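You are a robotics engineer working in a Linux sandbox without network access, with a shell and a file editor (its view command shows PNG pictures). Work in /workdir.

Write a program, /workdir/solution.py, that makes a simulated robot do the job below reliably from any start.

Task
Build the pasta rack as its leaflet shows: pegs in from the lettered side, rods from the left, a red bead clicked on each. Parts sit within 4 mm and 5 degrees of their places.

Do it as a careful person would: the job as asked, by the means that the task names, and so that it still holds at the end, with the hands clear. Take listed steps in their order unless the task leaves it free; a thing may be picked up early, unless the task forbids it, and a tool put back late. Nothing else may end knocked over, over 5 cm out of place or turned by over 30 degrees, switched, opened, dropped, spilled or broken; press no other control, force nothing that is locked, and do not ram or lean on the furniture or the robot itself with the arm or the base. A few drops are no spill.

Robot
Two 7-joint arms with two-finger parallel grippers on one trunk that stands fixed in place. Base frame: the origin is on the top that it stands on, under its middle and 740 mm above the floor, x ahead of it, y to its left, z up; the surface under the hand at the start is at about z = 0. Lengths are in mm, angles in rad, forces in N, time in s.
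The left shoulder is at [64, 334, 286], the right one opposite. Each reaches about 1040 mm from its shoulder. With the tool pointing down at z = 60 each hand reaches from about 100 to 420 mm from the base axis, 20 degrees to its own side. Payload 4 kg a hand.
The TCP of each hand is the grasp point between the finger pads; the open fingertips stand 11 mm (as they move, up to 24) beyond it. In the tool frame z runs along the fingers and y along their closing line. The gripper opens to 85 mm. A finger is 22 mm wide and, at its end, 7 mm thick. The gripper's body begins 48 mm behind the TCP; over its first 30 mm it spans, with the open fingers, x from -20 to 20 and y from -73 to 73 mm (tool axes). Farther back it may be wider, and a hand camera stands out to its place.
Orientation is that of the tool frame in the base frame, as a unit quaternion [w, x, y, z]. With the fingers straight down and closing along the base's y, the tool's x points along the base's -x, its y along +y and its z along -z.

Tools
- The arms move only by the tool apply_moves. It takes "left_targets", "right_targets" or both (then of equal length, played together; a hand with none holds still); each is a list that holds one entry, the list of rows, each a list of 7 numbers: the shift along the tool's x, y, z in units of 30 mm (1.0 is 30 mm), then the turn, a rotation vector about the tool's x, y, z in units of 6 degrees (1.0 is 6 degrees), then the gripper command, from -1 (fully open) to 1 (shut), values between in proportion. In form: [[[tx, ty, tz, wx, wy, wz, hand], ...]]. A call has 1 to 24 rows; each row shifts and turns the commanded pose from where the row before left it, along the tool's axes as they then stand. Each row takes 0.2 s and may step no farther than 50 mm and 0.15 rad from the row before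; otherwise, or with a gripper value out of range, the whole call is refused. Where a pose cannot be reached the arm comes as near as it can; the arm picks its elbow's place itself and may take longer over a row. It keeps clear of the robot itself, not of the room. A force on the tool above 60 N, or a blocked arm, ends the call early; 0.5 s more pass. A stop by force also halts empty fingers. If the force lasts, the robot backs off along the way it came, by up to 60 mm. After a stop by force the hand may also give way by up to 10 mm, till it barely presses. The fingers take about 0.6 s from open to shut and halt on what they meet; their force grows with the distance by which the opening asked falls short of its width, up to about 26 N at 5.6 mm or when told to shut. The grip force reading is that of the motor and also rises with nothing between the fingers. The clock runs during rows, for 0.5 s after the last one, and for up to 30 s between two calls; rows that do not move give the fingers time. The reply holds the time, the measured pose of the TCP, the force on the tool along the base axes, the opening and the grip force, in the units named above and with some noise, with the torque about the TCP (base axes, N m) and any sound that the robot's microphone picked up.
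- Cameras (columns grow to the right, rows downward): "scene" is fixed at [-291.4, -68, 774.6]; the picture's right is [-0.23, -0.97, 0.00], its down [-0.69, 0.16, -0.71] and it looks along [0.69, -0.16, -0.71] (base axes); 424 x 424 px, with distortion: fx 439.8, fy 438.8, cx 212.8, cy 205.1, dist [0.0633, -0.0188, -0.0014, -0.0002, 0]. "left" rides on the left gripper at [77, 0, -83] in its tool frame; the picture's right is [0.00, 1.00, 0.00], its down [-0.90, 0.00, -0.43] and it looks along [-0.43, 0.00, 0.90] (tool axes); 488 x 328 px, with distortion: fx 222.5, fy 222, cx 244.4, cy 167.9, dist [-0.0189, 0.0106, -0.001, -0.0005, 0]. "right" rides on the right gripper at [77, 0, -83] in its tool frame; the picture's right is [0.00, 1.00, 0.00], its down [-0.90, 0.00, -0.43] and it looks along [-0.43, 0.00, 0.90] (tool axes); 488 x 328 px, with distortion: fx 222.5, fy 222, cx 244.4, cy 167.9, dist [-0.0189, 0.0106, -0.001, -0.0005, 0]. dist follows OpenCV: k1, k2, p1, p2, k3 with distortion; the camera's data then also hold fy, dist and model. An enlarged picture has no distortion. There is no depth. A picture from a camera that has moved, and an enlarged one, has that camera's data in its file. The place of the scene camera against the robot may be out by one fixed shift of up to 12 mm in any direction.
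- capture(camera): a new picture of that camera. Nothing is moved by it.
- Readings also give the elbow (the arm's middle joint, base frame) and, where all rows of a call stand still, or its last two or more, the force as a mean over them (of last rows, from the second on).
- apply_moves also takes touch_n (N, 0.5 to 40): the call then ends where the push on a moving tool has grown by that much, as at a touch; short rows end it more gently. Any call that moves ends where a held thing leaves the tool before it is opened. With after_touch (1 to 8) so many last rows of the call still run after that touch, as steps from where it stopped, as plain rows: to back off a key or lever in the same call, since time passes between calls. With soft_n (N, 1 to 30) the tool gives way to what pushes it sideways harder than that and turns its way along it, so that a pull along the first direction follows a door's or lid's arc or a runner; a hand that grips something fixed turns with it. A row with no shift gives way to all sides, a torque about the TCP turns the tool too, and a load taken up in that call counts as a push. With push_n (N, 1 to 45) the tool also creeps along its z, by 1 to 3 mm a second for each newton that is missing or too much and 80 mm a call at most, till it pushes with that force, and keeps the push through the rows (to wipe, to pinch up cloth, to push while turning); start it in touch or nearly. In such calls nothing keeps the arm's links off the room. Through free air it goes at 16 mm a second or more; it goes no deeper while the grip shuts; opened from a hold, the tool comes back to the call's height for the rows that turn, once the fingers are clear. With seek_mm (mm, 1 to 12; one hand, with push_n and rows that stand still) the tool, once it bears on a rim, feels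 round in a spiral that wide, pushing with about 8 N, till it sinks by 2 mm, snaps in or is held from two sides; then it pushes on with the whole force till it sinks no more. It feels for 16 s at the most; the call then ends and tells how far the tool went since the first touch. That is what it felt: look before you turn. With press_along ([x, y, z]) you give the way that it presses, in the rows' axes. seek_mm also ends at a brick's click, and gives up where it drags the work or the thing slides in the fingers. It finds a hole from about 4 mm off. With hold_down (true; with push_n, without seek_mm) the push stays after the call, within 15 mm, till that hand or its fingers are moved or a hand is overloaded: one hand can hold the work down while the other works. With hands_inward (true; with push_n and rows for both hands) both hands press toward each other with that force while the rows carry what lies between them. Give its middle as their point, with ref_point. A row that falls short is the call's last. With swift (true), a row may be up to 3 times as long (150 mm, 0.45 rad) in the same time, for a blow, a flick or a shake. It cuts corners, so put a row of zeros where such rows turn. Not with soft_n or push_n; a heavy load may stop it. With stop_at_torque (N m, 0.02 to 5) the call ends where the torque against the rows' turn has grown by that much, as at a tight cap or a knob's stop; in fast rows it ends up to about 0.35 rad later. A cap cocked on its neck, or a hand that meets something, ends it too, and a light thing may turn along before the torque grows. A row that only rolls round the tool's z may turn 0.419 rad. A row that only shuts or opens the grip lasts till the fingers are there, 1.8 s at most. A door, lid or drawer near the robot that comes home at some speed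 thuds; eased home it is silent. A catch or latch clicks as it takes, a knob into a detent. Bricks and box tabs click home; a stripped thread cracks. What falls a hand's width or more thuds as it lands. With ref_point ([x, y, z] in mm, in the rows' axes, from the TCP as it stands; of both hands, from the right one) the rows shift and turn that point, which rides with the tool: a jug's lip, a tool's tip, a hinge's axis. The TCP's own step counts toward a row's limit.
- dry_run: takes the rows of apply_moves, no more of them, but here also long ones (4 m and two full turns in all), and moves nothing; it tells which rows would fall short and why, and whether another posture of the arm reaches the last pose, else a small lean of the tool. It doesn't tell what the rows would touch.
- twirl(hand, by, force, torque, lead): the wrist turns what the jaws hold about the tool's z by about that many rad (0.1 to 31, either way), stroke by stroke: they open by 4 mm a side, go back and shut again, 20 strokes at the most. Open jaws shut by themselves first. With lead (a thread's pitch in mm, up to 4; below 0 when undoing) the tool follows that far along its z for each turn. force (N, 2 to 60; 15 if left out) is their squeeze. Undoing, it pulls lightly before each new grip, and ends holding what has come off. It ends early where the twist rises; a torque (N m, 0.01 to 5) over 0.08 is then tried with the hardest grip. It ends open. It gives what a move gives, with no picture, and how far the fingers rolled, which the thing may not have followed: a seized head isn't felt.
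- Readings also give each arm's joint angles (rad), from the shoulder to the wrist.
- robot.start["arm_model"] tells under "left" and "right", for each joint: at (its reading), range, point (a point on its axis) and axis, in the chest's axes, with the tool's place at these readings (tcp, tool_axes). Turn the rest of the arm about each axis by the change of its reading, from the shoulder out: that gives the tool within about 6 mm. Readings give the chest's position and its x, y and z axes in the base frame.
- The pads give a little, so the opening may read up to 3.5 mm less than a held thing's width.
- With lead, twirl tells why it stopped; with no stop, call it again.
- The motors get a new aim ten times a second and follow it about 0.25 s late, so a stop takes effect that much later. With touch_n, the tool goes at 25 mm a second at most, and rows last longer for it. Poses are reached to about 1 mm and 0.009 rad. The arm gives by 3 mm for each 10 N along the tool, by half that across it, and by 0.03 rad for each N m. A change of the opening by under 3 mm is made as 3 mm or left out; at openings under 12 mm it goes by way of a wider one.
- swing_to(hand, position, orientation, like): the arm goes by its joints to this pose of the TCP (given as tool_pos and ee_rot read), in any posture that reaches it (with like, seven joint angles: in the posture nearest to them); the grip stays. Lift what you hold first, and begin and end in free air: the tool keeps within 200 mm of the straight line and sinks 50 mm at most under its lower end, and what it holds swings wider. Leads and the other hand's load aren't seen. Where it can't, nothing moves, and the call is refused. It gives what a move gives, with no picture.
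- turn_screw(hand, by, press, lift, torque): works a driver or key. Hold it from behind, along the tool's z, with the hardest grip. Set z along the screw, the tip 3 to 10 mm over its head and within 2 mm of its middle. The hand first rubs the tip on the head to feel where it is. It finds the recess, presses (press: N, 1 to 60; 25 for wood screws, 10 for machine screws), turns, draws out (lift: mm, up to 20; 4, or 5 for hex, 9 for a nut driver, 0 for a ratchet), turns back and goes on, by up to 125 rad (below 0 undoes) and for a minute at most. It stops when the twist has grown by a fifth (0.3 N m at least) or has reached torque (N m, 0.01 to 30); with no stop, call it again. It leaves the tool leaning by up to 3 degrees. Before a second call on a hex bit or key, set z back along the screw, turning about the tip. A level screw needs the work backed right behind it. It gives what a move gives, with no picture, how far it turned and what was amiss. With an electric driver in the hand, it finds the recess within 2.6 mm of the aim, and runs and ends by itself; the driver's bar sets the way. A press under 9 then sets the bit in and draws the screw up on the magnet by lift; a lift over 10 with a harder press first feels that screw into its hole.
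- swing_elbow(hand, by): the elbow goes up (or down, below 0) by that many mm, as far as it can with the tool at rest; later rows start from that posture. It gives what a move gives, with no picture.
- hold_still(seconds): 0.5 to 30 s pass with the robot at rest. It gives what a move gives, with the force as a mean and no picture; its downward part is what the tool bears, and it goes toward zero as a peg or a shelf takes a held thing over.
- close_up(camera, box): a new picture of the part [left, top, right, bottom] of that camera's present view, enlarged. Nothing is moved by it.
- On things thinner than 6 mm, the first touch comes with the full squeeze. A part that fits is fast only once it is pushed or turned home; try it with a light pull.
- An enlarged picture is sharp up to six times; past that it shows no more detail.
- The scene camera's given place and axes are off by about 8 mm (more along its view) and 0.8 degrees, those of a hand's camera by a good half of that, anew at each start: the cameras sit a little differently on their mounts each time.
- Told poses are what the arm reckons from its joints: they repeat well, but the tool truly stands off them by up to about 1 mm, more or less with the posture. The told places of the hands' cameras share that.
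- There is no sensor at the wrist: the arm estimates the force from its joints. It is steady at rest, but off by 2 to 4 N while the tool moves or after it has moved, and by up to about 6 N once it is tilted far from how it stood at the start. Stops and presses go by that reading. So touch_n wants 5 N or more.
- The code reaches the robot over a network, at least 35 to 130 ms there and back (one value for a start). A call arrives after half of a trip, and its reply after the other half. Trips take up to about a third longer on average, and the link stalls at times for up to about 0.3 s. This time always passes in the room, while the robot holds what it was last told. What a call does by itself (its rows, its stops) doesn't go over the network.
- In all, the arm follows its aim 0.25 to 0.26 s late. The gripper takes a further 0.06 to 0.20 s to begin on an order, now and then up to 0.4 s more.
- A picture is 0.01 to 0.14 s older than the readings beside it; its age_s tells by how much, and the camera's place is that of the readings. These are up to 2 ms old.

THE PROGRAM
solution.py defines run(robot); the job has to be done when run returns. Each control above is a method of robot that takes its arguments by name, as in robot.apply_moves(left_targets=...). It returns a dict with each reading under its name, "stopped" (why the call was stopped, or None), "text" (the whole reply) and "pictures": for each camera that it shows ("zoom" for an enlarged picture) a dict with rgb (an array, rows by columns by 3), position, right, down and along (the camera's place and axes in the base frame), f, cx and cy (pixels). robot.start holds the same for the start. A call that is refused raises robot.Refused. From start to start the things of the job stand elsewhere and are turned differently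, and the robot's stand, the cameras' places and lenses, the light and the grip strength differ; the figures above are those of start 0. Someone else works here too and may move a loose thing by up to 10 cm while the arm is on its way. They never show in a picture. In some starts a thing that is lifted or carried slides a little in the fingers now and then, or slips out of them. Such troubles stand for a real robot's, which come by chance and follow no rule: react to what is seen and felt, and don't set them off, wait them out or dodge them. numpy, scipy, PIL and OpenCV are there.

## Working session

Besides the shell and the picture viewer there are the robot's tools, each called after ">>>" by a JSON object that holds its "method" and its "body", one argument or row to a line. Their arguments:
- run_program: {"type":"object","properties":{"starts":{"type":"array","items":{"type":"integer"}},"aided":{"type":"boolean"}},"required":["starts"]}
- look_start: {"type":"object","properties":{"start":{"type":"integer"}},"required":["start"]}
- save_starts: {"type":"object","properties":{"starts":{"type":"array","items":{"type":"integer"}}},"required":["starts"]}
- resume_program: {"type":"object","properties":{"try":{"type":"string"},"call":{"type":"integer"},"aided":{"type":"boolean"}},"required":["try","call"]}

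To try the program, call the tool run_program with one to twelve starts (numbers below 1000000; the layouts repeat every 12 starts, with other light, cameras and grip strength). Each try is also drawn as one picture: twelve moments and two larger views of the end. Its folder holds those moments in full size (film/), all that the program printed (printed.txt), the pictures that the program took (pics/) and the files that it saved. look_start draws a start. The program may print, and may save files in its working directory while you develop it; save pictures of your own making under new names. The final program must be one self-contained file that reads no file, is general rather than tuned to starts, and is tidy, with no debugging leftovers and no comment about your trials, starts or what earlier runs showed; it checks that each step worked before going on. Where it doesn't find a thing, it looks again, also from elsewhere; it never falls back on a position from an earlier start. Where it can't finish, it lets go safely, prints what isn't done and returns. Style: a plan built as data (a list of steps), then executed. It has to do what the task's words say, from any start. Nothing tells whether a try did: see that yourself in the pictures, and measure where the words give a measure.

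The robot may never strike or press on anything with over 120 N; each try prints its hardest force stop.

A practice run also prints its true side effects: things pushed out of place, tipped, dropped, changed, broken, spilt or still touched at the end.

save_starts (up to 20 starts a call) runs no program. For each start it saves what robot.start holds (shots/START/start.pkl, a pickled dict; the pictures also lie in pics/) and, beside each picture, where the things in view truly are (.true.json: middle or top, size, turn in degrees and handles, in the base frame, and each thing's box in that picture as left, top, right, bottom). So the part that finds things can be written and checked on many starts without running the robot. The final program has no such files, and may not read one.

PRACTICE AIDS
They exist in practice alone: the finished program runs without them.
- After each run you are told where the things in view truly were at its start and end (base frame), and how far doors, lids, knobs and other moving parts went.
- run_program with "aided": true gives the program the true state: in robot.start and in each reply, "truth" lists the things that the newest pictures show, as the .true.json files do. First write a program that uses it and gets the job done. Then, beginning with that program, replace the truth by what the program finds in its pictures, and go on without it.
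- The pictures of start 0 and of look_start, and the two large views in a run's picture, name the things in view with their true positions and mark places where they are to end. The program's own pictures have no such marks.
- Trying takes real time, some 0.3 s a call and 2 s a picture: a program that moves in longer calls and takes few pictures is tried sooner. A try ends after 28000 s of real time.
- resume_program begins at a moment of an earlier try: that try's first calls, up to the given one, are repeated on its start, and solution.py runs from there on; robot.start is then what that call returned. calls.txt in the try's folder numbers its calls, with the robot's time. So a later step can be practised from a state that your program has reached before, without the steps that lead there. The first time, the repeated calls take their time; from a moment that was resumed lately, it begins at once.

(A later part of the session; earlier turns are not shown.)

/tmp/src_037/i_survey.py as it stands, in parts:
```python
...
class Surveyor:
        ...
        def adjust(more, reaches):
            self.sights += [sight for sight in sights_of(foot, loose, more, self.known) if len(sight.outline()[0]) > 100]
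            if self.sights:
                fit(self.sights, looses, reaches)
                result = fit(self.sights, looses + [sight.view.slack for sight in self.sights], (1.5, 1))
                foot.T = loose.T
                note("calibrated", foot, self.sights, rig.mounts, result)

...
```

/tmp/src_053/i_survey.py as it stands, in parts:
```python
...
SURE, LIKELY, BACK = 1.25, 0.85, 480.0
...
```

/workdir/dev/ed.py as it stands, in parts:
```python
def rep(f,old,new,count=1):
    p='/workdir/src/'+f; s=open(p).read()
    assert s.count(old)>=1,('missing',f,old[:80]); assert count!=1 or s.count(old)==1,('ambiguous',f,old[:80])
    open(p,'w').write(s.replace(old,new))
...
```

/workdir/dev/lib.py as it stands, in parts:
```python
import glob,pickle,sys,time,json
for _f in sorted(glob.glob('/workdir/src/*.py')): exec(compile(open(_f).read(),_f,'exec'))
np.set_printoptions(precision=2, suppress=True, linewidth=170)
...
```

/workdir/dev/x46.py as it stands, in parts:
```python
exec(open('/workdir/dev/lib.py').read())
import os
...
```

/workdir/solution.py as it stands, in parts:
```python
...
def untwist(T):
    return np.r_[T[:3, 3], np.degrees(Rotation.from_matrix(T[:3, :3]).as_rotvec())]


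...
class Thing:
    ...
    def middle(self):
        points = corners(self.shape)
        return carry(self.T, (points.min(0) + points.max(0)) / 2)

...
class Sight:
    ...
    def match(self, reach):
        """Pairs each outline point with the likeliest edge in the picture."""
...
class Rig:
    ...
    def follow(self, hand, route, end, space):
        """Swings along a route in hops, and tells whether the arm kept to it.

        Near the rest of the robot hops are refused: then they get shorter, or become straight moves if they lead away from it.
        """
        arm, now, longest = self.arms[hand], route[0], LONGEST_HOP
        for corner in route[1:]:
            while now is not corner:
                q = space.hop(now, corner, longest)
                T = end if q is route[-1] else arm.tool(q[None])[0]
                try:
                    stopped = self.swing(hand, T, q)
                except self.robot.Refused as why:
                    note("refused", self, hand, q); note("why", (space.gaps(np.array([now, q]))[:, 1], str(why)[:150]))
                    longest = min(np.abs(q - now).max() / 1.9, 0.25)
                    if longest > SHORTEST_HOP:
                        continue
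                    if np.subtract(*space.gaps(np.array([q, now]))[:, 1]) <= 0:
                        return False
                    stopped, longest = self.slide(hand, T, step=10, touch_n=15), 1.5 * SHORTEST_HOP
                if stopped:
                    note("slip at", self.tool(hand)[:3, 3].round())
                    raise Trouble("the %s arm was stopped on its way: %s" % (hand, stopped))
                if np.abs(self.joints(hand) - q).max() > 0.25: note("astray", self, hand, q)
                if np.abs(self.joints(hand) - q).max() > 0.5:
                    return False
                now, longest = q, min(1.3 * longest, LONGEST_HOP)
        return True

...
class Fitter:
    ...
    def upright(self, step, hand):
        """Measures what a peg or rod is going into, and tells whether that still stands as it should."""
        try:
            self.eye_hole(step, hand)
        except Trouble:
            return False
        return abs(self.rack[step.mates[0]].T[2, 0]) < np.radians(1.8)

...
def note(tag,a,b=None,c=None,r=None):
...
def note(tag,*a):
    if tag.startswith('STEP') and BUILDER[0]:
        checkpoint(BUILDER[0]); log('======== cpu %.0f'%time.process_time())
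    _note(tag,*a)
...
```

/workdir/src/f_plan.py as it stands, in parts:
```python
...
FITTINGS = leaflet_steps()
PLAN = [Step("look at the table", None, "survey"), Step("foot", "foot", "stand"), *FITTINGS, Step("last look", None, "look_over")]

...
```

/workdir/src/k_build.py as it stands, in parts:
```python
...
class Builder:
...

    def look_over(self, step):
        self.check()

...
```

```bash
cd /workdir && cat src/i_survey.py src/g_chart.py
```

```text
# ------------------------------------------------------------------ surveying the table

STOCK = ({"leaflet": 1}, {"foot": 1}, {"rod": 5}, {"rest": 1}, {"bar": 2, "post": 2}, {"bead": 5}, {"peg": 2})
SURE, LIKELY, BACK = 1.25, 0.85, 480.0


def slab(height):
    """Stands for whatever may be on the table, as long as that isn't known."""
    return Thing("slab", pose(), Shape().bulk((1190, 0, height / 2), (2000, 4000, height)))


def unlike(views):
    """A rating of camera poses that is the worse the more they are turned like those of the views."""
    return lambda axes, along: sum(5 * np.exp((axes * view.camera[:3, :3]).sum((1, 2)) - 3) for view in views) + 0 * along[:, 0]


class Surveyor:
    """Looks round, finds the things on the table and learns how the cameras sit."""

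    def __init__(self, rig):
        self.rig, self.sights, self.foot_places = rig, [], []

    @property
    def known(self):
        return [thing for thing in self.rig.things if thing.kind in SHAPES]

    def missing(self, kinds):
        counts = {kind: count - sum(thing.kind == kind for thing in self.rig.things) for kind, count in kinds.items()}
        return {kind: count for kind, count in counts.items() if count > 0}

    def bound(self, views, doubt):
        """Takes all sides of the table but the robot's own for walls, which can't be where the arms are."""
        rig, sides = self.rig, table_sides(views)
        balls = np.vstack([rig.body(hand) for hand in HANDS] + [arm.column for arm in rig.arms.values()])
        rig.edges = sides
        rig.walls = [(normal, max(offset - doubt, (balls[:, :3] @ normal + balls[:, 3]).max() + 14)) for normal, offset in sides[1:]]
        rig.walls.append((-X, BACK))

    def peer(self, points, distances, hands=HANDS, **options):
        """A view of the points from the free hand that is best placed for it, or None."""
        rig = self.rig
        for hand in sorted(hands, key=lambda hand: np.linalg.norm(points.mean(0) - rig.arms[hand].shoulder - 200 * X)):
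            try:
                if hand not in rig.busy and rig.watch(hand, points, distances, **options):
                    return rig.look(hand, points if len(points) > 1 else None, 40)
            except Trouble as trouble:
                note("peer %s" % trouble, rig, hand)
        return None

    def look_round(self, views, wanted=True, rough=()):
        """Adds views from above till the wanted plots on the table have each shown in two of them."""
        rig, tried, tall = self.rig, np.zeros(PLOTS.shape[:2], bool), screening(self.known)
        near = np.min([np.linalg.norm(PLOTS - arm.shoulder[:2], axis=-1) for arm in rig.arms.values()], 0)
        wanted = wanted & (near > 70) & (near < 900) & (np.linalg.norm(PLOTS + (20, 0), axis=-1) > 85)
        for thing in self.known:
            wanted &= ~section(thing, 10, PLOTS)
        cover = sum(np.minimum(regard(view, 10, tall)[1], 0.5) for view in views)
        for _ in range(16):
            table = np.all([PLOTS @ normal[:2] < offset - 20 for normal, offset in rig.edges], 0)
            lack = np.clip(0.85 - cover, 0, 1) * (wanted & table & ~tried)
            lack = cv2.GaussianBlur(lack * (1 + 0.2 * rig.random.random(lack.shape)), (0, 0), 7) * (lack > 0)
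            if lack.max() < 0.1:
                break
            spot = PLOTS[np.unravel_index(lack.argmax(), lack.shape)]
            tried |= np.linalg.norm(PLOTS - spot, axis=-1) < 110
            view = self.peer(np.array([(*spot, 10)]), (470, 560), slopes=(89, 75, 62), dislike=lambda axes, along: 6 + 6 * along[:, 2])
            if view:
                views.append(view)
                cover = cover + np.minimum(regard(view, 10, tall)[1], 0.5)
                if rough:
                    self.bound(views + rough, 30)

    def pick_out(self, kinds, views):
        """The things of these kinds, so many of each, that fit the views best and lie clear of each other; with their marks."""
        found = [entry for kind, count in kinds.items() for entry in candidates(kind, count, views, self.known, self.rig.edges)]
        chosen = {}
        for mark, thing, score, result in sorted(found, key=lambda entry: -entry[0]):
            wanted = sum(t.kind == thing.kind for t in chosen) < kinds[thing.kind]
            if wanted and mark > LIKELY and all(overlap(thing, t) < 6 for t in [*chosen, *self.known]):
                note("cand", thing, mark, score, (result, mark > SURE))
                chosen[thing] = mark
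        return chosen

    def look_over(self, thing, views, dislike=lambda axes, along: 0, **options):
        """Adds a close view of a thing, from another side than in the close views so far."""
        earlier = unlike([view for view in views if view.subject is not None and np.linalg.norm(view.subject - thing.middle) < 30
                          and view.hand in options.get("hands", HANDS)])
        view = self.peer(carry(thing.T, corners(thing.shape)), (280, 350, 440), **options,
                         dislike=lambda axes, along: earlier(axes, along) + dislike(axes, along))
        if view:
            view.subject = thing.middle
            views.append(view)
        return view

    def orient(self, thing, views):
        """Settles which way round a thing lies, by its holes or letters, and notes whether the views leave any doubt.

        A hole can be faint, so a blank end is proof only where the other end stands on the table.
        """
        poses, boxes = (thing.T, thing.T @ TELLS[thing.kind].flip), boxes_of(t for t in self.known if t is not thing)
        patches = [(carry(T, centre), T[:3, :3] @ unit(np.cross(a, b))) for T in poses for centre, a, b in TELLS[thing.kind].patches]
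        level = 0.2 if thing.kind == "bead" and not can_roll(thing.kind, thing.T) else 0.07

        def dislike(axes, along):
            return np.min([6 + 6 * along @ normal + 6 * behind_boxes(centre, thing.middle - 300 * along, boxes, 3) for centre, normal in patches], 0)

        for looks_left in (3, 2, 1, 0):
            marks = [[mark for view in views for mark in darkness(view, thing, T, self.known)] for T in poses]
            note("orient " + thing.kind, [np.round(m, 2) for m in marks])
            lead = np.subtract(*(np.median(found) - level if found else 0 for found in marks))
            if abs(lead) > 0.12 or not looks_left:
                break
            view = self.look_over(thing, views, dislike, slopes=(35, 50, 70, 89))
            if view:
                loose = Loose(thing.T, ON_TABLE, pose(thing.middle))
                if fit(sights_of(thing, loose, [view], self.known), [loose]).good:
                    poses = loose.T, loose.T @ TELLS[thing.kind].flip
        thing.T, thing.sure = poses[int(lead < 0)], abs(lead) > 0.12

    def study(self, thing):
        """Settles from close by how a thing lies; from afar, a standing and a lying bead look alike."""
        views, pivot = [], pose(thing.middle)
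        if thing.kind == "bead" and all(self.look_over(thing, views, slopes=(50, 65, 80)) for _ in range(2)):
            fits = []
            for T in (on_table(*thing.middle[:2], yaw) @ centred("bead", lie.T) for lie in LIES["bead"] for yaw in range(0, lie.period, 30)):
                looses = [Loose(T, (8, 8, 0, 0, 0, 20), pivot) for _ in views]
                results = [fit(sights_of(thing, loose, [view], self.known), [loose]) for loose, view in zip(looses, views)]
                fits.append((np.mean([result[:2] for result in results]), looses[np.argmax([result.support for result in results])].T))
            support, T = max(fits, key=lambda entry: entry[0])
            note("study", (support, untwist(T)))
            thing.T = T if support > 0.55 else thing.T
        self.orient(thing, views)

    def take_stock(self, views, groups=STOCK):
        """Adds what is missing to the known things, as far as the views and some closer ones show it; tells whether that was all."""
        for kinds in groups:
            for looks_left in (2, 1, 0):
                found = self.pick_out(self.missing(kinds), views)
                sure = [thing for thing, mark in found.items() if mark > (SURE if looks_left else SURE - 0.15)]
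                self.rig.things += sure
                for thing in sure:
                    if thing.kind in TELLS:
                        self.orient(thing, views)
                if not looks_left or not [thing for thing in found if thing not in sure and self.look_over(thing, views, slopes=(60, 75, 89))]:
                    break
        return not any(self.missing(kinds) for kinds in groups)

    def views_at_hand(self, thing):
        """Views of a thing from where the hands are."""
        rig, points = self.rig, carry(thing.T, corners(thing.shape))
        for hand in sorted(HANDS, key=lambda hand: np.linalg.norm(rig.eye(hand) - thing.middle)):
            shows = rig.would_see(hand, carry(inv(rig.tool(hand)), points), rig.opening(hand), rig.load[hand])
            if shows.mean() > 0.45 and np.linalg.norm(rig.eye(hand) - thing.middle) < 480:
                yield rig.look(hand, points, 25)

    def views_around(self, thing):
        """Views of a thing from one side after another."""
        views = []
        while len(views) < 3 and self.look_over(thing, views, slopes=(35, 50, 65, 80)):
            yield views[-1]

    def recount(self, place, loose):
        """Looks afresh, round a place and then ever wider, for what is missing and what of the loose things has moved."""
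        views, before = [], list(self.rig.things)
        for radius in (170, 450, 3000):
            self.look_round(views, np.linalg.norm(PLOTS - place[:2], axis=-1) < radius)
            for thing in [thing for thing in loose if thing in self.rig.things]:
                at = Loose(thing.T, ON_TABLE, pose(thing.middle))
                sights = [sight for sight in sights_of(thing, at, best_views(views, thing, 3), self.known) if len(sight.outline()[0]) > 40]
                result = sights and fit(sights, [at])
                if sights and result.count >= 20 and not result.good:
                    note("gone " + thing.kind, (thing.middle, result))
                    self.rig.things.remove(thing)
            if self.take_stock(views):
                break
        for thing in self.rig.things:
            thing.sure &= thing in before or thing.kind != "bead"

    def find_rack(self, foot, parts):
        """Looks afresh for the foot, which has been moved with the parts on it."""
        views = []
        self.look_round(views, np.linalg.norm(PLOTS - foot.middle[:2], axis=-1) < 260)
        found = candidates("foot", 1, views, [thing for thing in self.known if thing not in parts], self.rig.edges)
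        mark, seen, *_ = max(found, key=lambda entry: entry[0], default=(0, None))
        if mark < LIKELY:
            raise Want("the foot is not to be found")
        note("cand", seen, mark, _[0], (_[1], True))
        change = min((seen.T, seen.T @ turn(Z, 180)), key=lambda T: apart(T, foot.T)[1]) @ inv(foot.T)
        for part in parts:
            part.T = change @ part.T

    def lock_on(self, foot, loose, view):
        """The foot's sight in a view, paired with its edges wherever near they show, however the camera sits; or None."""
        if len(sights_of(foot, loose, [view], self.known)[0].outline()[0]) < 100:
            return None
        pivot = pose(foot.middle, view.camera[:3, :3])
        own, result = best_fit(lambda own: sights_of(foot, own, [view], self.known),
                               [(0, Loose(foot.T, (15, 15, 15, 1, 1, 1), pivot, (x, y, 0, 0, 0, 0))) for x, y in RING], 0.8)
        sight, = sights_of(foot, own, [view], self.known)
        sight.match(1.5)
        sight.place = lambda: view.of(loose.T)
        return sight if result.good else None

    def calibrate(self, foot, views, more):
        """Fits the cameras' mounts and the foot's place together, to the views and so many close ones from each hand."""
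        rig, loose = self.rig, Loose(foot.T, (15, 15, 0.3, 0.1, 0.1, 4))
        self.foot_places.append(loose)
        looses, fresh = [*self.foot_places, *rig.mounts.values()], list(views)
        for hand in sorted(HANDS, key=lambda hand: np.linalg.norm(rig.arms[hand].shoulder - foot.middle)):
            for _ in range(more):
                fresh.append(self.look_over(foot, views, hands=(hand,)))
                self.sights += filter(None, (self.lock_on(foot, loose, view) for view in fresh if view))
                for reach in (40, 15, 5) * bool(self.sights):
                    adjust(self.sights, looses, reach)
                foot.T, fresh = loose.T, []
        if not all(sum(sight.view.hand == hand for sight in self.sights) > 1 for hand in HANDS):
            raise Trouble("the foot does not show well enough in both hands' cameras")
        for reach in (8, 4, 2):
            result = adjust(self.sights, looses + [sight.view.slack for sight in self.sights], reach)
        foot.T = loose.T
        note("calibrated", foot, self.sights, rig.mounts, result)

    def survey(self):
        """The first look at the table, with all that is on it still unknown."""
        rig, self.sights, self.foot_places = self.rig, [], []
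        first = [rig.view(picture, camera) for camera, picture in rig.robot.start["pictures"].items()]
        views, scene = [view for view in first if view.hand], [view for view in first if not view.hand]
        self.bound(first, 30)
        rig.play({hand: rig.rows(hand, [moved(rig.aim[hand], max(350 - rig.aim[hand][2, 3], 0) * Z)], 30, 4) for hand in HANDS})
        rig.things = [slab(275)]
        self.look_round(views, rough=scene)
        self.bound(views + scene, 5)
        for kinds in STOCK[:2]:
            rig.things += self.pick_out(kinds, views)
        if self.missing({**STOCK[0], **STOCK[1]}):
            raise Trouble("the foot or the leaflet is not to be seen")
        _, leaflet, foot = rig.things
        rig.things = [slab(70), leaflet, foot]
        self.calibrate(foot, views, 4)
        self.orient(foot, views)
        rig.things.remove(leaflet)
        rig.things += self.pick_out(STOCK[0], views) or [leaflet]
        if not self.take_stock(views):
            self.look_round(views)
            self.take_stock(views)
        rig.things = self.known


# ------------------------------------------------------------------ charting the table

CELL, CORNER, CHART = 3.0, np.array([-420.0, -1080.0]), (528, 720)
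PLOTS = CORNER + CELL * (4 * np.stack(np.indices(np.array(CHART) // 4), -1) + 1.5)


def off_colour(rgb):
    """For each pixel, how surely it shows wood or red, and how surely anything but the blue table."""
    rgb = cv2.GaussianBlur(rgb.astype(np.float32), (0, 0), 0.7)
    red, green, blue = np.log(rgb + 8).transpose(2, 0, 1)
    table = blue - red > min(0.1, np.percentile(blue - red, 90))
    nearby = [cv2.blur(part * table, (61, 61)) for part in (blue - red, np.float32(1))]
    tint = (nearby[0] + 0.02 * np.median((blue - red)[table])) / (nearby[1] + 0.02)
    glare = np.clip((rgb[..., 0] - 235) / 12, 0, 1) * np.clip((red - blue) / 0.05 + 0.5, 0, 1)
    warm = np.maximum(np.clip((tint - 0.2 - (blue - red)) / 0.4, 0, 1), glare)
    pale = np.clip((np.median((green - red)[table]) - 0.08 - (green - red)) / 0.15, 0, 1)
    return np.dstack([warm, np.maximum(warm, pale)]).astype(np.float32)


def screening(things):
    """Those of the things that are tall enough to hide parts of the table."""
    return [thing for thing in things if thing.middle[2] > 60]


def regard(view, z, screens):
    """Where each plot, at height z, lies in a view, and how well it shows there past the robot and the screens."""
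    points = np.dstack([PLOTS, np.full(PLOTS.shape[:2], z)])
    seen, eye = carry(inv(view.camera), points), view.camera[:3, 3]
    uv = view.pixels(seen)
    shows = view.inside(uv)
    shows[shows] = ~view.hides(seen[shows], 3) & ~behind_boxes(eye, points[shows], boxes_of(screens), 3)
    distance = np.linalg.norm(seen, axis=-1)
    return uv, cv2.erode(shows.astype(np.uint8), np.ones((3, 3))) * ((eye[2] - z) / distance) ** 2 * (500 / distance) ** 2


def layer(views, z, screens=()):
    """Maps of the plane at height z: the two shares of off colour, and how well each cell was seen."""
    total, weight = np.zeros((*CHART, 2), np.float32), np.zeros(CHART, np.float32)
    for view in views:
        uv, worth = (cv2.resize(a.astype(np.float32), CHART[::-1], interpolation=how)
                     for a, how in zip(regard(view, z, screens), (cv2.INTER_LINEAR, cv2.INTER_NEAREST)))
        total += cv2.remap(off_colour(view.rgb), uv, None, cv2.INTER_LINEAR) * worth[..., None]
        weight += worth
    return total / (weight[..., None] + 1e-6), weight


def table_sides(views):
    """The four sides of as much of the table as was seen, as (outward normal, offset); the robot's side comes first."""
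    shares, weight = layer(views, 0)
    table = cv2.morphologyEx(((shares[..., 1] < 0.4) & (weight > 0)).astype(np.uint8), cv2.MORPH_OPEN, np.ones((9, 9)))
    _, labels, stats, _ = cv2.connectedComponentsWithStats(table)
    table = (table > 0) & (stats[:, cv2.CC_STAT_AREA] > 2000)[labels]
    beyond = cv2.dilate(((shares[..., 1] > 0.6) & (weight > 0)).astype(np.uint8), np.ones((7, 7))) > 0
    cells, rim = (CORNER + CELL * np.argwhere(mask) for mask in (table, table & beyond))

    def sides(angle):
        normals = turn(Z, angle)[:2, :2].T
        normals = np.vstack([normals, -normals])
        return normals, np.percentile(cells[::17] @ normals.T, 99.8, axis=0)

    def agreement(angle):
        normals, offsets = sides(angle)
        return np.exp(-((rim @ normals.T - offsets) / 15) ** 2).sum()

    normals, offsets = sides(max(np.arange(0, 90, 0.5), key=agreement))
    across = np.argmin(offsets[:2] + offsets[2:])
    near = across if normals[across, 0] < 0 else across + 2
    return [(np.r_[normals[k % 4], 0], offsets[k % 4] + 3) for k in range(near, near + 4)]


# ------------------------------------------------------------------ finding things in the charts

Lie = namedtuple("Lie", "T z period handicap")
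LYING = facing((0, 0, 0), X, Z)
LIES = {"leaflet": [Lie(pose(), 10, 360, -0.4)], "foot": [Lie(pose(), 16, 180, 0)], "rest": [Lie(pose(), 7, 180, -0.1)],
        "rod": [Lie(shift(z=18.5) @ LYING, 18.5, 360, 0), Lie(shift(z=10) @ turn(Y, ROD_DIP) @ LYING, 8, 360, 0.04)],
        "bar": [Lie(pose(), 40, 180, 0), Lie(shift(z=BAR_SIDE) @ LYING, 26, 180, 0.1)],
        "post": [Lie(shift(z=9) @ LYING, 16, 180, 0), Lie(shift(z=15) @ turn(X, 90) @ LYING, 28, 180, 0.1)],
        "bead": [Lie(pose(), 16, 1, 0), Lie(shift(z=11) @ LYING, 11, 360, 0.08)],
        "peg": [Lie(shift(z=8) @ LYING, 8, 360, -0.1)]}


def section(thing, z, points):
    """Which of the points on the table lie under the thing's section at height z."""
    points = carry(inv(thing.T), np.concatenate([points, np.full((*points.shape[:-1], 1), z)], -1))
    if thing.shape.rounds:
        return np.any([(np.linalg.norm(points[..., :2], axis=-1) < radius) & (points[..., 2] > low) & (points[..., 2] < high)
                       for radius, low, high in thing.shape.rounds], 0)
    return np.any([(np.abs(points - centre) < half).all(-1) for centre, half in thing.shape.boxes], 0)


def blot(chart, thing, margin, value):
    """Fills a chart's cells that lie under a thing's lower parts."""
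    signs = np.array(list(itertools.product((-1, 1), repeat=3)))
    for centre, half in thing.shape.boxes:
        points = carry(thing.T, centre + (half + margin) * signs)
        if points[:, 2].min() < 60:
            cv2.fillConvexPoly(chart, cv2.convexHull(np.round((points[:, :2] - CORNER) / CELL).astype(np.int32)[:, ::-1].copy()), value)


def centred(kind, T):
    """T, shifted along the table till the middle of a thing of that kind is over the origin."""
    return moved(T, -Thing(kind, T).middle * (1, 1, 0))


def hints(kind, lie, shares, table, count):
    """The likeliest poses on the table for a thing that lies like that: its section is filled, and bare table shows round it."""
    rest = centred(kind, lie.T)
    radius = np.linalg.norm(carry(rest, corners(SHAPES[kind]))[:, :2], axis=1).max()
    reach = int(radius / CELL) + 6
    inside = section(Thing(kind, rest), lie.z, CELL / 3 * (np.stack(np.indices((6 * reach + 3,) * 2), -1) - 3 * reach - 1))
    away = cv2.distanceTransform((~inside).astype(np.uint8), cv2.DIST_L2, 3) * CELL / 3
    ring = (away > 3) & (away < 12)
    patterns = [cv2.blur((mask / mask.sum()).astype(np.float32), (3, 3)) * 9 for mask in (inside, ring)]
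    charts = 2 * np.where(table, shares, 0.35), -np.clip(1.6 * shares - 0.6, 0, 1) * (table | (kind in STANDOFF))
    best, yaws = np.full(CHART, -9, np.float32), np.zeros(CHART)
    for yaw in np.arange(0, lie.period, min(300 / radius, 15)):
        warp = cv2.getRotationMatrix2D((3 * reach + 1,) * 2, yaw, 1)
        score = sum(cv2.filter2D(chart, -1, cv2.warpAffine(pattern, warp, pattern.shape)[1::3, 1::3].copy())
                    for chart, pattern in zip(charts, patterns)) - 1
        yaws[score > best], best = yaw, np.maximum(score, best)
    found = []
    while len(found) < count and best.max() > 0.2 + lie.handicap:
        cell = np.unravel_index(best.argmax(), CHART)
        found.append((best[cell], on_table(*(CORNER + CELL * np.array(cell)), yaws[cell]) @ rest))
        best[cell] = -9
        blot(best, Thing(kind, found[-1][1]), 10, -9)
    return found


def best_views(views, thing, count):
    """The views that show most of a thing's outline, and show it largest."""
    def worth(view):
        seen = carry(view.of(thing.T), thing.shape.outline(inv(view.of(thing.T))[:3, 3])[0][::4])
        shows = view.inside(view.pixels(seen), 4) & ~view.hides(seen)
        return (shows.sum() / max(len(shows), 1)) ** 2 * view.f[0] / np.linalg.norm(view.camera[:3, 3] - thing.middle)
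    return sorted(views, key=worth)[::-1][:count]


def sights_of(thing, loose, views, things):
    """The sights of a thing at a loose pose, with the other things in the way."""
    return [Sight(view, thing.shape, lambda view=view: view.of(loose.T),
                  [(t.shape, lambda T=view.of(t.T): T, -0.3) for t in things if t is not thing]) for view in views]


def overlap(a, b):
    """How deep two things reach into each other."""
    balls = filling_balls((a, a.T))
    return -min(box_gaps(box, balls[:, :3], balls[:, 3]).min() for box in placed_boxes(b.shape, b.T))


def exposure(thing, views, known):
    """The greatest share of a thing that one of the views shows past the robot and the known things."""
    core, boxes = filling_balls((thing, thing.T))[:, :3], boxes_of(known)

    def shows(view):
        seen = carry(inv(view.camera), core)
        return view.inside(view.pixels(seen)) & ~view.hides(seen) & ~behind_boxes(view.camera[:3, 3], core, boxes)

    return max(shows(view).mean() for view in views)


def candidates(kind, count, views, known, sides):
    """Things of a kind that the views may show beside the known ones, each with a mark for how well it fits them."""
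    found, cells = [], CORNER + CELL * np.stack(np.indices(CHART), -1)
    table = np.all([cells @ normal[:2] < offset - 12 for normal, offset in sides], 0)
    for lie in LIES[kind]:
        shares, weight = layer(views, lie.z, screening(known))
        shares = np.where(weight > 0, shares[..., int(kind == "leaflet")], 0.35).astype(np.float32)
        for thing in known:
            if {kind, thing.kind} != {"rod", "rest"}:
                blot(shares, thing, 3, 0.1)
            if thing.kind == "leaflet":
                blot(shares, Thing("leaflet", thing.T @ shift(y=100)), 3, 0.1)
        for score, T in hints(kind, lie, shares, table, count + 4):
            thing = Thing(kind, T)
            chosen, pivot = best_views(views, thing, 4), pose(thing.middle)
            for yaw in (0, 180)[:1 + (lie.period == 360)]:
                loose = Loose(pivot @ turn(Z, yaw) @ inv(pivot) @ T, (8, 8, 0, 0, 0, 20 if kind == "bead" else 4), pivot)
                result = fit(sights_of(thing, loose, chosen, known), [loose], (9, 6, 4, 2.5, 1.5))
                if result.count >= 20:
                    thing, mark = Thing(kind, loose.T), score + (result.support + result.weakest) / 2 - lie.handicap
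                    if kind in STANDOFF:
                        mark -= 1.5 * (max(0.6 - result.support, 0) + max(0.6 - exposure(thing, chosen, known), 0))
                    found.append((mark, thing, score, result))
    return found


Tell = namedtuple("Tell", "flip grain patches")
TELLS = {"foot": Tell(turn(Z, 180), 4, [((0, -40, PLATE), 55 * X, 16 * Y)]),
         "post": Tell(shift(z=POST_LENGTH) @ turn(X, 180), 7, [((0, side * 15, POST_HOLE), side * 11 * Z, 4 * X) for side in (-1, 1)]),
         "bar": Tell(shift(z=BAR_HEIGHT) @ turn(X, 180), 11, [((side * BAR_SIDE, 0, BAR_HOLE_Z), side * 98 * Y, 4 * Z) for side in (-1, 1)]),
         "bead": Tell(shift(z=BEAD_LENGTH) @ turn(X, 180), 9, [((0, 0, 0), 8 * Y, 3 * X)])}


def darkness(view, thing, T, things):
    """How much darker than their surroundings a thing's holes or letters are in a view, for each patch that would show them if it lay at T."""
    found, tell, eye = [], TELLS[thing.kind], view.camera[:3, 3]
    for centre, a, b in tell.patches:
        shares = np.stack(np.meshgrid(*(np.linspace(-1, 1, 2 * int(np.linalg.norm(v)) + 1) for v in (a, b))), -1)
        points = carry(T, centre + shares.reshape(-1, 2) @ (a, b))
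        seen, slant = carry(inv(view.camera), points), unit(eye - points.mean(0)) @ T[:3, :3] @ unit(np.cross(a, b))
        if slant > 0.35 and slant * tell.grain * view.f[0] > 3 * abs(seen[:, 2].mean()):
            shows = view.inside(view.pixels(seen)) & ~view.hides(seen) & ~behind_boxes(eye, points, boxes_of(t for t in things if t is not thing), 1)
            shows, patch = (values.reshape(shares.shape[:2]) for values in (shows, sample(view.rgb, view.pixels(seen))[:, 0] + 8.0))
            if shows.mean() > 0.5 and shows[np.abs(shares).max(-1) < 0.7].mean() > 0.7:
                patch = np.pad(cv2.blur(patch, (2, 2)) * shows, ((0, 0), (8, 8)))
                filled = cv2.morphologyEx(patch, cv2.MORPH_CLOSE, np.ones((1, 15)))
                found.append(np.percentile(1 - patch[patch > 0] / filled[patch > 0], 96))
    return found
```

```bash
cd /workdir && head -30 src/a_geometry.py; grep -n "note(" src/[a-d]*.py; awk 'length>140 {print FILENAME": "FNR": "length}' src/*.py | grep -v XXXX | wc -l; awk 'length>130' src/*.py | grep -v "note(" | wc -l;  awk 'length>140' src/*.py | grep -v "note(" | wc -l; awk 'length>120' src/*.py | grep -v "note(" | wc -l; python -c "import black" ; python -c "import pyflakes"; python -c "import pycodestyle"; python --version
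```

```text
"""Builds the pasta rack: posts, pegs, cross bars, rods and beads, in the leaflet's order.

Lengths are in mm and poses are 4 x 4 matrices. In the foot's frame x runs from left to right
as seen from the lettered side, y away from that side and z up.
"""
import functools
import itertools
from collections import Counter, namedtuple

import cv2
import numpy as np
from numpy.linalg import inv
from scipy.spatial.transform import Rotation

HANDS = ("left", "right")
X, Y, Z = np.eye(3)
NO_BALLS = np.zeros((0, 4))


class Trouble(Exception):
    """A step went wrong in a way that another attempt may mend."""


class Want(Trouble):
    """A part can't be found or reached, which few more attempts will change."""


# ------------------------------------------------------------------ geometry

def unit(v):
18
51
16
147
Python 3.13.15Traceback (most recent call last):
  File "<string>", line 1, in <module>
    import black
ModuleNotFoundError: No module named 'black'
Traceback (most recent call last):
  File "<string>", line 1, in <module>
    import pyflakes
ModuleNotFoundError: No module named 'pyflakes'
Traceback (most recent call last):
  File "<string>", line 1, in <module>
    import pycodestyle
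ModuleNotFoundError: No module named 'pycodestyle'
```

```bash
cd /workdir && python - <<'EOF'
import sys; sys.path.insert(0,'/workdir/dev')
from ed import *
rep('f_plan.py','"look_over")','"review")'); rep('k_build.py','def look_over(self, step):','def review(self, step):')
rep('i_survey.py','''        for mark, thing, score, result in sorted(''','''        for mark, thing in sorted(''')
rep('i_survey.py','note("cand", thing, mark, score, (result, mark > SURE))','note("cand %s %.2f" % (thing.kind, mark), thing.middle.round())')
rep('i_survey.py','mark, seen, *_ = max(','mark, seen = max(')
rep('i_survey.py','note("cand", seen, mark, _[0], (_[1], True))','note("cand foot %.2f" % mark, untwist(seen.T))')
rep('g_chart.py','found.append((mark, thing, score, result))','found.append((mark, thing))')
rep('i_survey.py','''                note("peer %s" % trouble, rig, hand)
''','''                note("peer %s" % trouble, rig, hand)
                continue
''')
rep('i_survey.py','            result = adjust(self.sights, looses + [sight','            adjust(self.sights, looses + [sight')
rep('i_survey.py','note("calibrated", foot, self.sights, rig.mounts, result)','note("calibrated", foot, self.sights, rig.mounts, (0, 0))')
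EOF
cat > dev/strip.py <<'EOF'
"""strip.py: joins the sources into solution.py without the development notes"""
import glob,re,ast
out=[]
for f in sorted(glob.glob('/workdir/src/*.py')):
    for l in open(f).read().splitlines():
        s=l.strip()
        if s.startswith('note(') or re.match(r'if .*: note\(',s): continue
        out.append(l)
t='\n'.join(out)+'\n'
t=t.replace('except self.robot.Refused as why:','except self.robot.Refused:').replace('except Trouble as trouble:\n                continue','except Trouble:\n                continue')
assert 'note(' not in t
tree=ast.parse(t); open('/workdir/solution.py','w').write(t)
# unused names
names={n.id for n in ast.walk(tree) if isinstance(n,ast.Name) and isinstance(n.ctx,ast.Load)}|{n.attr for n in ast.walk(tree) if isinstance(n,ast.Attribute)}|{n.value for n in ast.walk(tree) if isinstance(n,ast.Constant) and isinstance(n.value,str)}
for n in ast.walk(tree):
    if isinstance(n,(ast.FunctionDef,ast.ClassDef)) and n.name not in names and not n.name.startswith('__') and n.name!='run': print('unused def',n.name)
    if isinstance(n,ast.FunctionDef):
        st={x.id for x in ast.walk(n) if isinstance(x,ast.Name) and isinstance(x.ctx,ast.Store)}|{x.name for x in ast.walk(n) if isinstance(x,ast.ExceptHandler) and x.name}
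        ld={x.id for x in ast.walk(n) if isinstance(x,ast.Name) and isinstance(x.ctx,ast.Load)}
        if st-ld-{'_'}: print('unused local',n.name,st-ld-{'_'})
        ar={a.arg for a in n.args.args}-ld-{'self'}
        if ar: print('unused arg',n.name,ar)
for n in tree.body:
    if isinstance(n,ast.Assign):
        for x in ast.walk(n):
            if isinstance(x,ast.Name) and isinstance(x.ctx,ast.Store) and x.id not in names: print('unused const',x.id)
import builtins
defined={x.id for x in ast.walk(tree) if isinstance(x,ast.Name) and isinstance(x.ctx,ast.Store)}|{x.name for x in ast.walk(tree) if isinstance(x,(ast.FunctionDef,ast.ClassDef,ast.ExceptHandler))}|{x.arg for x in ast.walk(tree) if isinstance(x,ast.arg)}|{(x.asname or x.name) for x in ast.walk(tree) if isinstance(x,ast.alias)}|set(dir(builtins))
print('undefined',{n.id for n in ast.walk(tree) if isinstance(n,ast.Name)}-defined)
at={n.attr for n in ast.walk(tree) if isinstance(n,ast.Attribute) and isinstance(n.ctx,ast.Store)}-{n.attr for n in ast.walk(tree) if isinstance(n,ast.Attribute) and isinstance(n.ctx,ast.Load)}
print('unused attrs',at,'lines',len(out),'longest',max(map(len,out)))
EOF
python dev/strip.py; for f in src/*.py; do awk -v f=$(basename $f) 'length>130 && !/note\(/ {print f":"FNR":"$0}' $f; done
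```

```text
unused def heading
unused def project
unused arg sink {'trail'}
unused local eye_rod {'z'}
unused arg survey {'step'}
unused arg stand {'step'}
unused arg review {'step'}
unused arg dislike {'axes'}
unused local dislike {'z'}
unused arg dislike {'axes'}
undefined set()
unused attrs set() lines 3119 longest 156
e_rig.py:184:            route = first_of(space.route(self.joints(hand), way.trail[0], self.random, fence=fence) for fence in self.fences(hand))
e_rig.py:263:        balls = [self.body(h)[:LIMB_BALLS if h == hand else None] for h in HANDS] + [TRUNK] + [arm.column for arm in self.arms.values()]
e_rig.py:301:        balls = [balls, TRUNK] + [arm.column for arm in self.arms.values()] + ([] if q is None else [self.body(hand, q[None])[:LIMB_BALLS]])
e_rig.py:302:        hidden = behind_balls(eye, points, np.vstack(balls)) | behind_boxes(eye, points, boxes_of(t for t in self.things if t.kind == "leaflet"))
e_rig.py:316:        poses = np.array([pose(middle) @ T @ shift(z=-distance) for T, distance in eyes])[:, None] @ np.array([T for T, _ in aims])
f_plan.py:18:    steps = [Step(side + " post", "post", "sink", shift(x, 0, SOCKET_FLOOR), -Z, SOCKET_TOP - SOCKET_FLOOR, ("foot",)) for side, x in sides]
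f_plan.py:26:    steps += [Step("bead %d" % n, "bead", "click", facing((ROD_SHAFT - face - BEAD_SINK, y, rod_z), X, Z), -Z, BEAD_SINK, ("rod %d" % n,))
f_plan.py:41:         "post": [Grip(closing, width, 12, [(0, 0, z) for z in (100, 75, 130, 165, 45, 195)]) for closing, width in ((Y, 30), (X, 18))],
f_plan.py:333:            onward = np.min([self.rig.arms[hand].stretch(poses @ final.G) for hand, final in finals], 0) if finals else 0 * stretch
f_plan.py:348:        return finals and self.detour(thing, keep_clear, finals, lambda T: self.direct(step, target, Thing(thing.kind, T), others, rack, 1),
f_plan.py:433:        poses = np.array([on_table(x, y, yaw) for x in range(180, 520, 30) for y in range(-330, 331, 30) for yaw in range(0, 360, 10)
f_plan.py:446:            costs += 1.5 * np.exp(-((poses[:, :2, 3] - T[:2, 3]) ** 2).sum(1) / 50 ** 2 - ((poses[:, :2, 0] - T[:2, 0]) ** 2).sum(1) / 0.25 ** 2)
g_chart.py:100:            cv2.fillConvexPoly(chart, cv2.convexHull(np.round((points[:, :2] - CORNER) / CELL).astype(np.int32)[:, ::-1].copy()), value)
g_chart.py:193:         "post": Tell(shift(z=POST_LENGTH) @ turn(X, 180), 7, [((0, side * 15, POST_HOLE), side * 11 * Z, 4 * X) for side in (-1, 1)]),
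g_chart.py:194:         "bar": Tell(shift(z=BAR_HEIGHT) @ turn(X, 180), 11, [((side * BAR_SIDE, 0, BAR_HOLE_Z), side * 98 * Y, 4 * Z) for side in (-1, 1)]),
g_chart.py:199:    """How much darker than their surroundings a thing's holes or letters are in a view, for each patch that would show them if it lay at T."""
g_chart.py:206:            shows = view.inside(view.pixels(seen)) & ~view.hides(seen) & ~behind_boxes(eye, points, boxes_of(t for t in things if t is not thing), 1)
g_chart.py:207:            shows, patch = (values.reshape(shares.shape[:2]) for values in (shows, sample(view.rgb, view.pixels(seen))[:, 0] + 8.0))
h_work.py:71:            return [Sight(view, thing.shape, lambda view=view: view.of_held(loose.T), self.screens(view, thing)) for view in views]
h_work.py:81:                guesses += [(0.07, Loose(H, GUIDED, pose(pinch[:3, 3], H[:3, :3]), (0, 0, z, 0, 0, 0))) for z in (0, -6, 6, -12, 12)]
h_work.py:102:        seen, held = carry(inv(view.camera), points), {entry[0]: rig.sighted(h) @ entry[1] for h, entry in rig.load.items() if entry}
h_work.py:215:        rooms = [Thing("room", foot, Shape().bulk((low + high) / 2, high - low + (2 * margin, 2 * margin, 30))) for margin in (70, 45, 20)]
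i_survey.py:38:        rig.walls = [(normal, max(offset - doubt, (balls[:, :3] @ normal + balls[:, 3]).max() + 14)) for normal, offset in sides[1:]]
i_survey.py:69:            view = self.peer(np.array([(*spot, 10)]), (470, 560), slopes=(89, 75, 62), dislike=lambda axes, along: 6 + 6 * along[:, 2])
i_survey.py:104:        patches = [(carry(T, centre), T[:3, :3] @ unit(np.cross(a, b))) for T in poses for centre, a, b in TELLS[thing.kind].patches]
i_survey.py:108:            return np.min([6 + 6 * along @ normal + 6 * behind_boxes(centre, thing.middle - 300 * along, boxes, 3) for centre, normal in patches], 0)
i_survey.py:128:            for T in (on_table(*thing.middle[:2], yaw) @ centred("bead", lie.T) for lie in LIES["bead"] for yaw in range(0, lie.period, 30)):
i_survey.py:131:                fits.append((np.mean([result[:2] for result in results]), looses[np.argmax([result.support for result in results])].T))
i_survey.py:138:        """Adds what is missing to the known things, as far as the views and some closer ones show it; tells whether that was all."""
i_survey.py:147:                if not looks_left or not [thing for thing in found if thing not in sure and self.look_over(thing, views, slopes=(60, 75, 89))]:
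i_survey.py:172:                sights = [sight for sight in sights_of(thing, at, best_views(views, thing, 3), self.known) if len(sight.outline()[0]) > 40]
j_fit.py:81:        view = rig.look(hand, carry(foot.T, [(step.seat[0, 3] + x, y, z) for x in (-30, 30) for y in (-50, 35) for z in (18, 80)]))
j_fit.py:93:        rig.slide(hand, max(beside, key=lambda T: rig.would_see(hand, carry(inv(T), marks), rig.opening(hand), rig.load[hand]).sum()
j_fit.py:102:        """Brings the part's leading end into line, so far short of its seat, but for a nudge across and along the closing line."""
j_fit.py:152:        """Measures a cross bar in a picture that also shows some more points; beyond its play, the whole rack has moved with it."""
j_fit.py:184:        marks = np.vstack([carry(rod.T, [(0, 0, ROD_SHAFT), (0, 0, ROD_SHAFT - 35)]), carry(bar.T, [(0, y, BAR_HEIGHT) for y in (-105, 105)])])
j_fit.py:199:            return [Sight(view, rod.shape, lambda view=view: view.of(tool @ loose.T), self.worker.screens(view, rod)) for view in (own, aside)]
j_fit.py:203:        guesses += [(0.04, Loose(look_alike(H, slid, pinch, rig.lens[hand]), ROD_STRAYS, pinch)) for slid in (-4, 4, -8, 8, -13, 13)]
j_fit.py:219:        """Pushes a peg or rod in from 3 mm before its hole; gives None if it went home, else how deep it got before it pushed the rack along."""
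j_fit.py:284:                rig.play({helper: rig.rows(helper, [rig.aim[helper]], 5, 6)}, push_n=20, hold_down=True, press_along=(down @ at[:3, :3]).tolist())
j_fit.py:345:        """Presses a bead that sits on its rod's tip till it snaps, while the other hand holds its ground; tells whether it did."""
j_fit.py:352:            rig.play({h: rig.rows(h, [moved(rig.aim[h], along * (sign * 1.5 + yielded))], 5, 2) for h, sign in ((hand, -1), (helper, 1))})
j_fit.py:405:        guesses = [(0.15 * (out > CREEP), Loose(hanging(middle, BAR_SIDE + out), (2, 2, 3, 0.6 + 3 * abs(side), 1.2, 0), middle, (0, 0, 0, 3 * side, 0, 0)))
k_build.py:103:            if not any(smaller <= group for smaller in freeing) and self.planner.picks(part, [t for t in self.rig.things if t not in group], 1):
k_build.py:115:                yield part, picks and planner.staging(step, self.fitter.seat(step), part, rig.things, rack, self.keep_clear(), picks, rest)
k_build.py:131:            found = [(*way, part) for part in parts for way in [self.planner.direct(step, target, part, self.rig.things, rack)] if way]
k_build.py:205:        """Looks for a part that is nowhere on the table in the step's seat, and takes the step as done if it shows there twice."""
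k_build.py:222:        One that is gone counts as lost, and its steps as not done; a peg that has crept out is pushed back, a rod is to be fed again.
k_build.py:247:        """Measures the foot anew, keeping well off the rack till it is found; a bare foot that was moved is to be stood up anew."""
k_build.py:314:        if self.rack and step.seat is not None and step.name not in self.rack and any(step.kind in self.surveyor.missing(kinds) for kinds in STOCK):
k_build.py:341:        tasks = [lambda: self.let_go(left[0] if left else PLAN[-1])] + [lambda hand=hand: self.rig.park(hand) for hand in HANDS if self.done]
```

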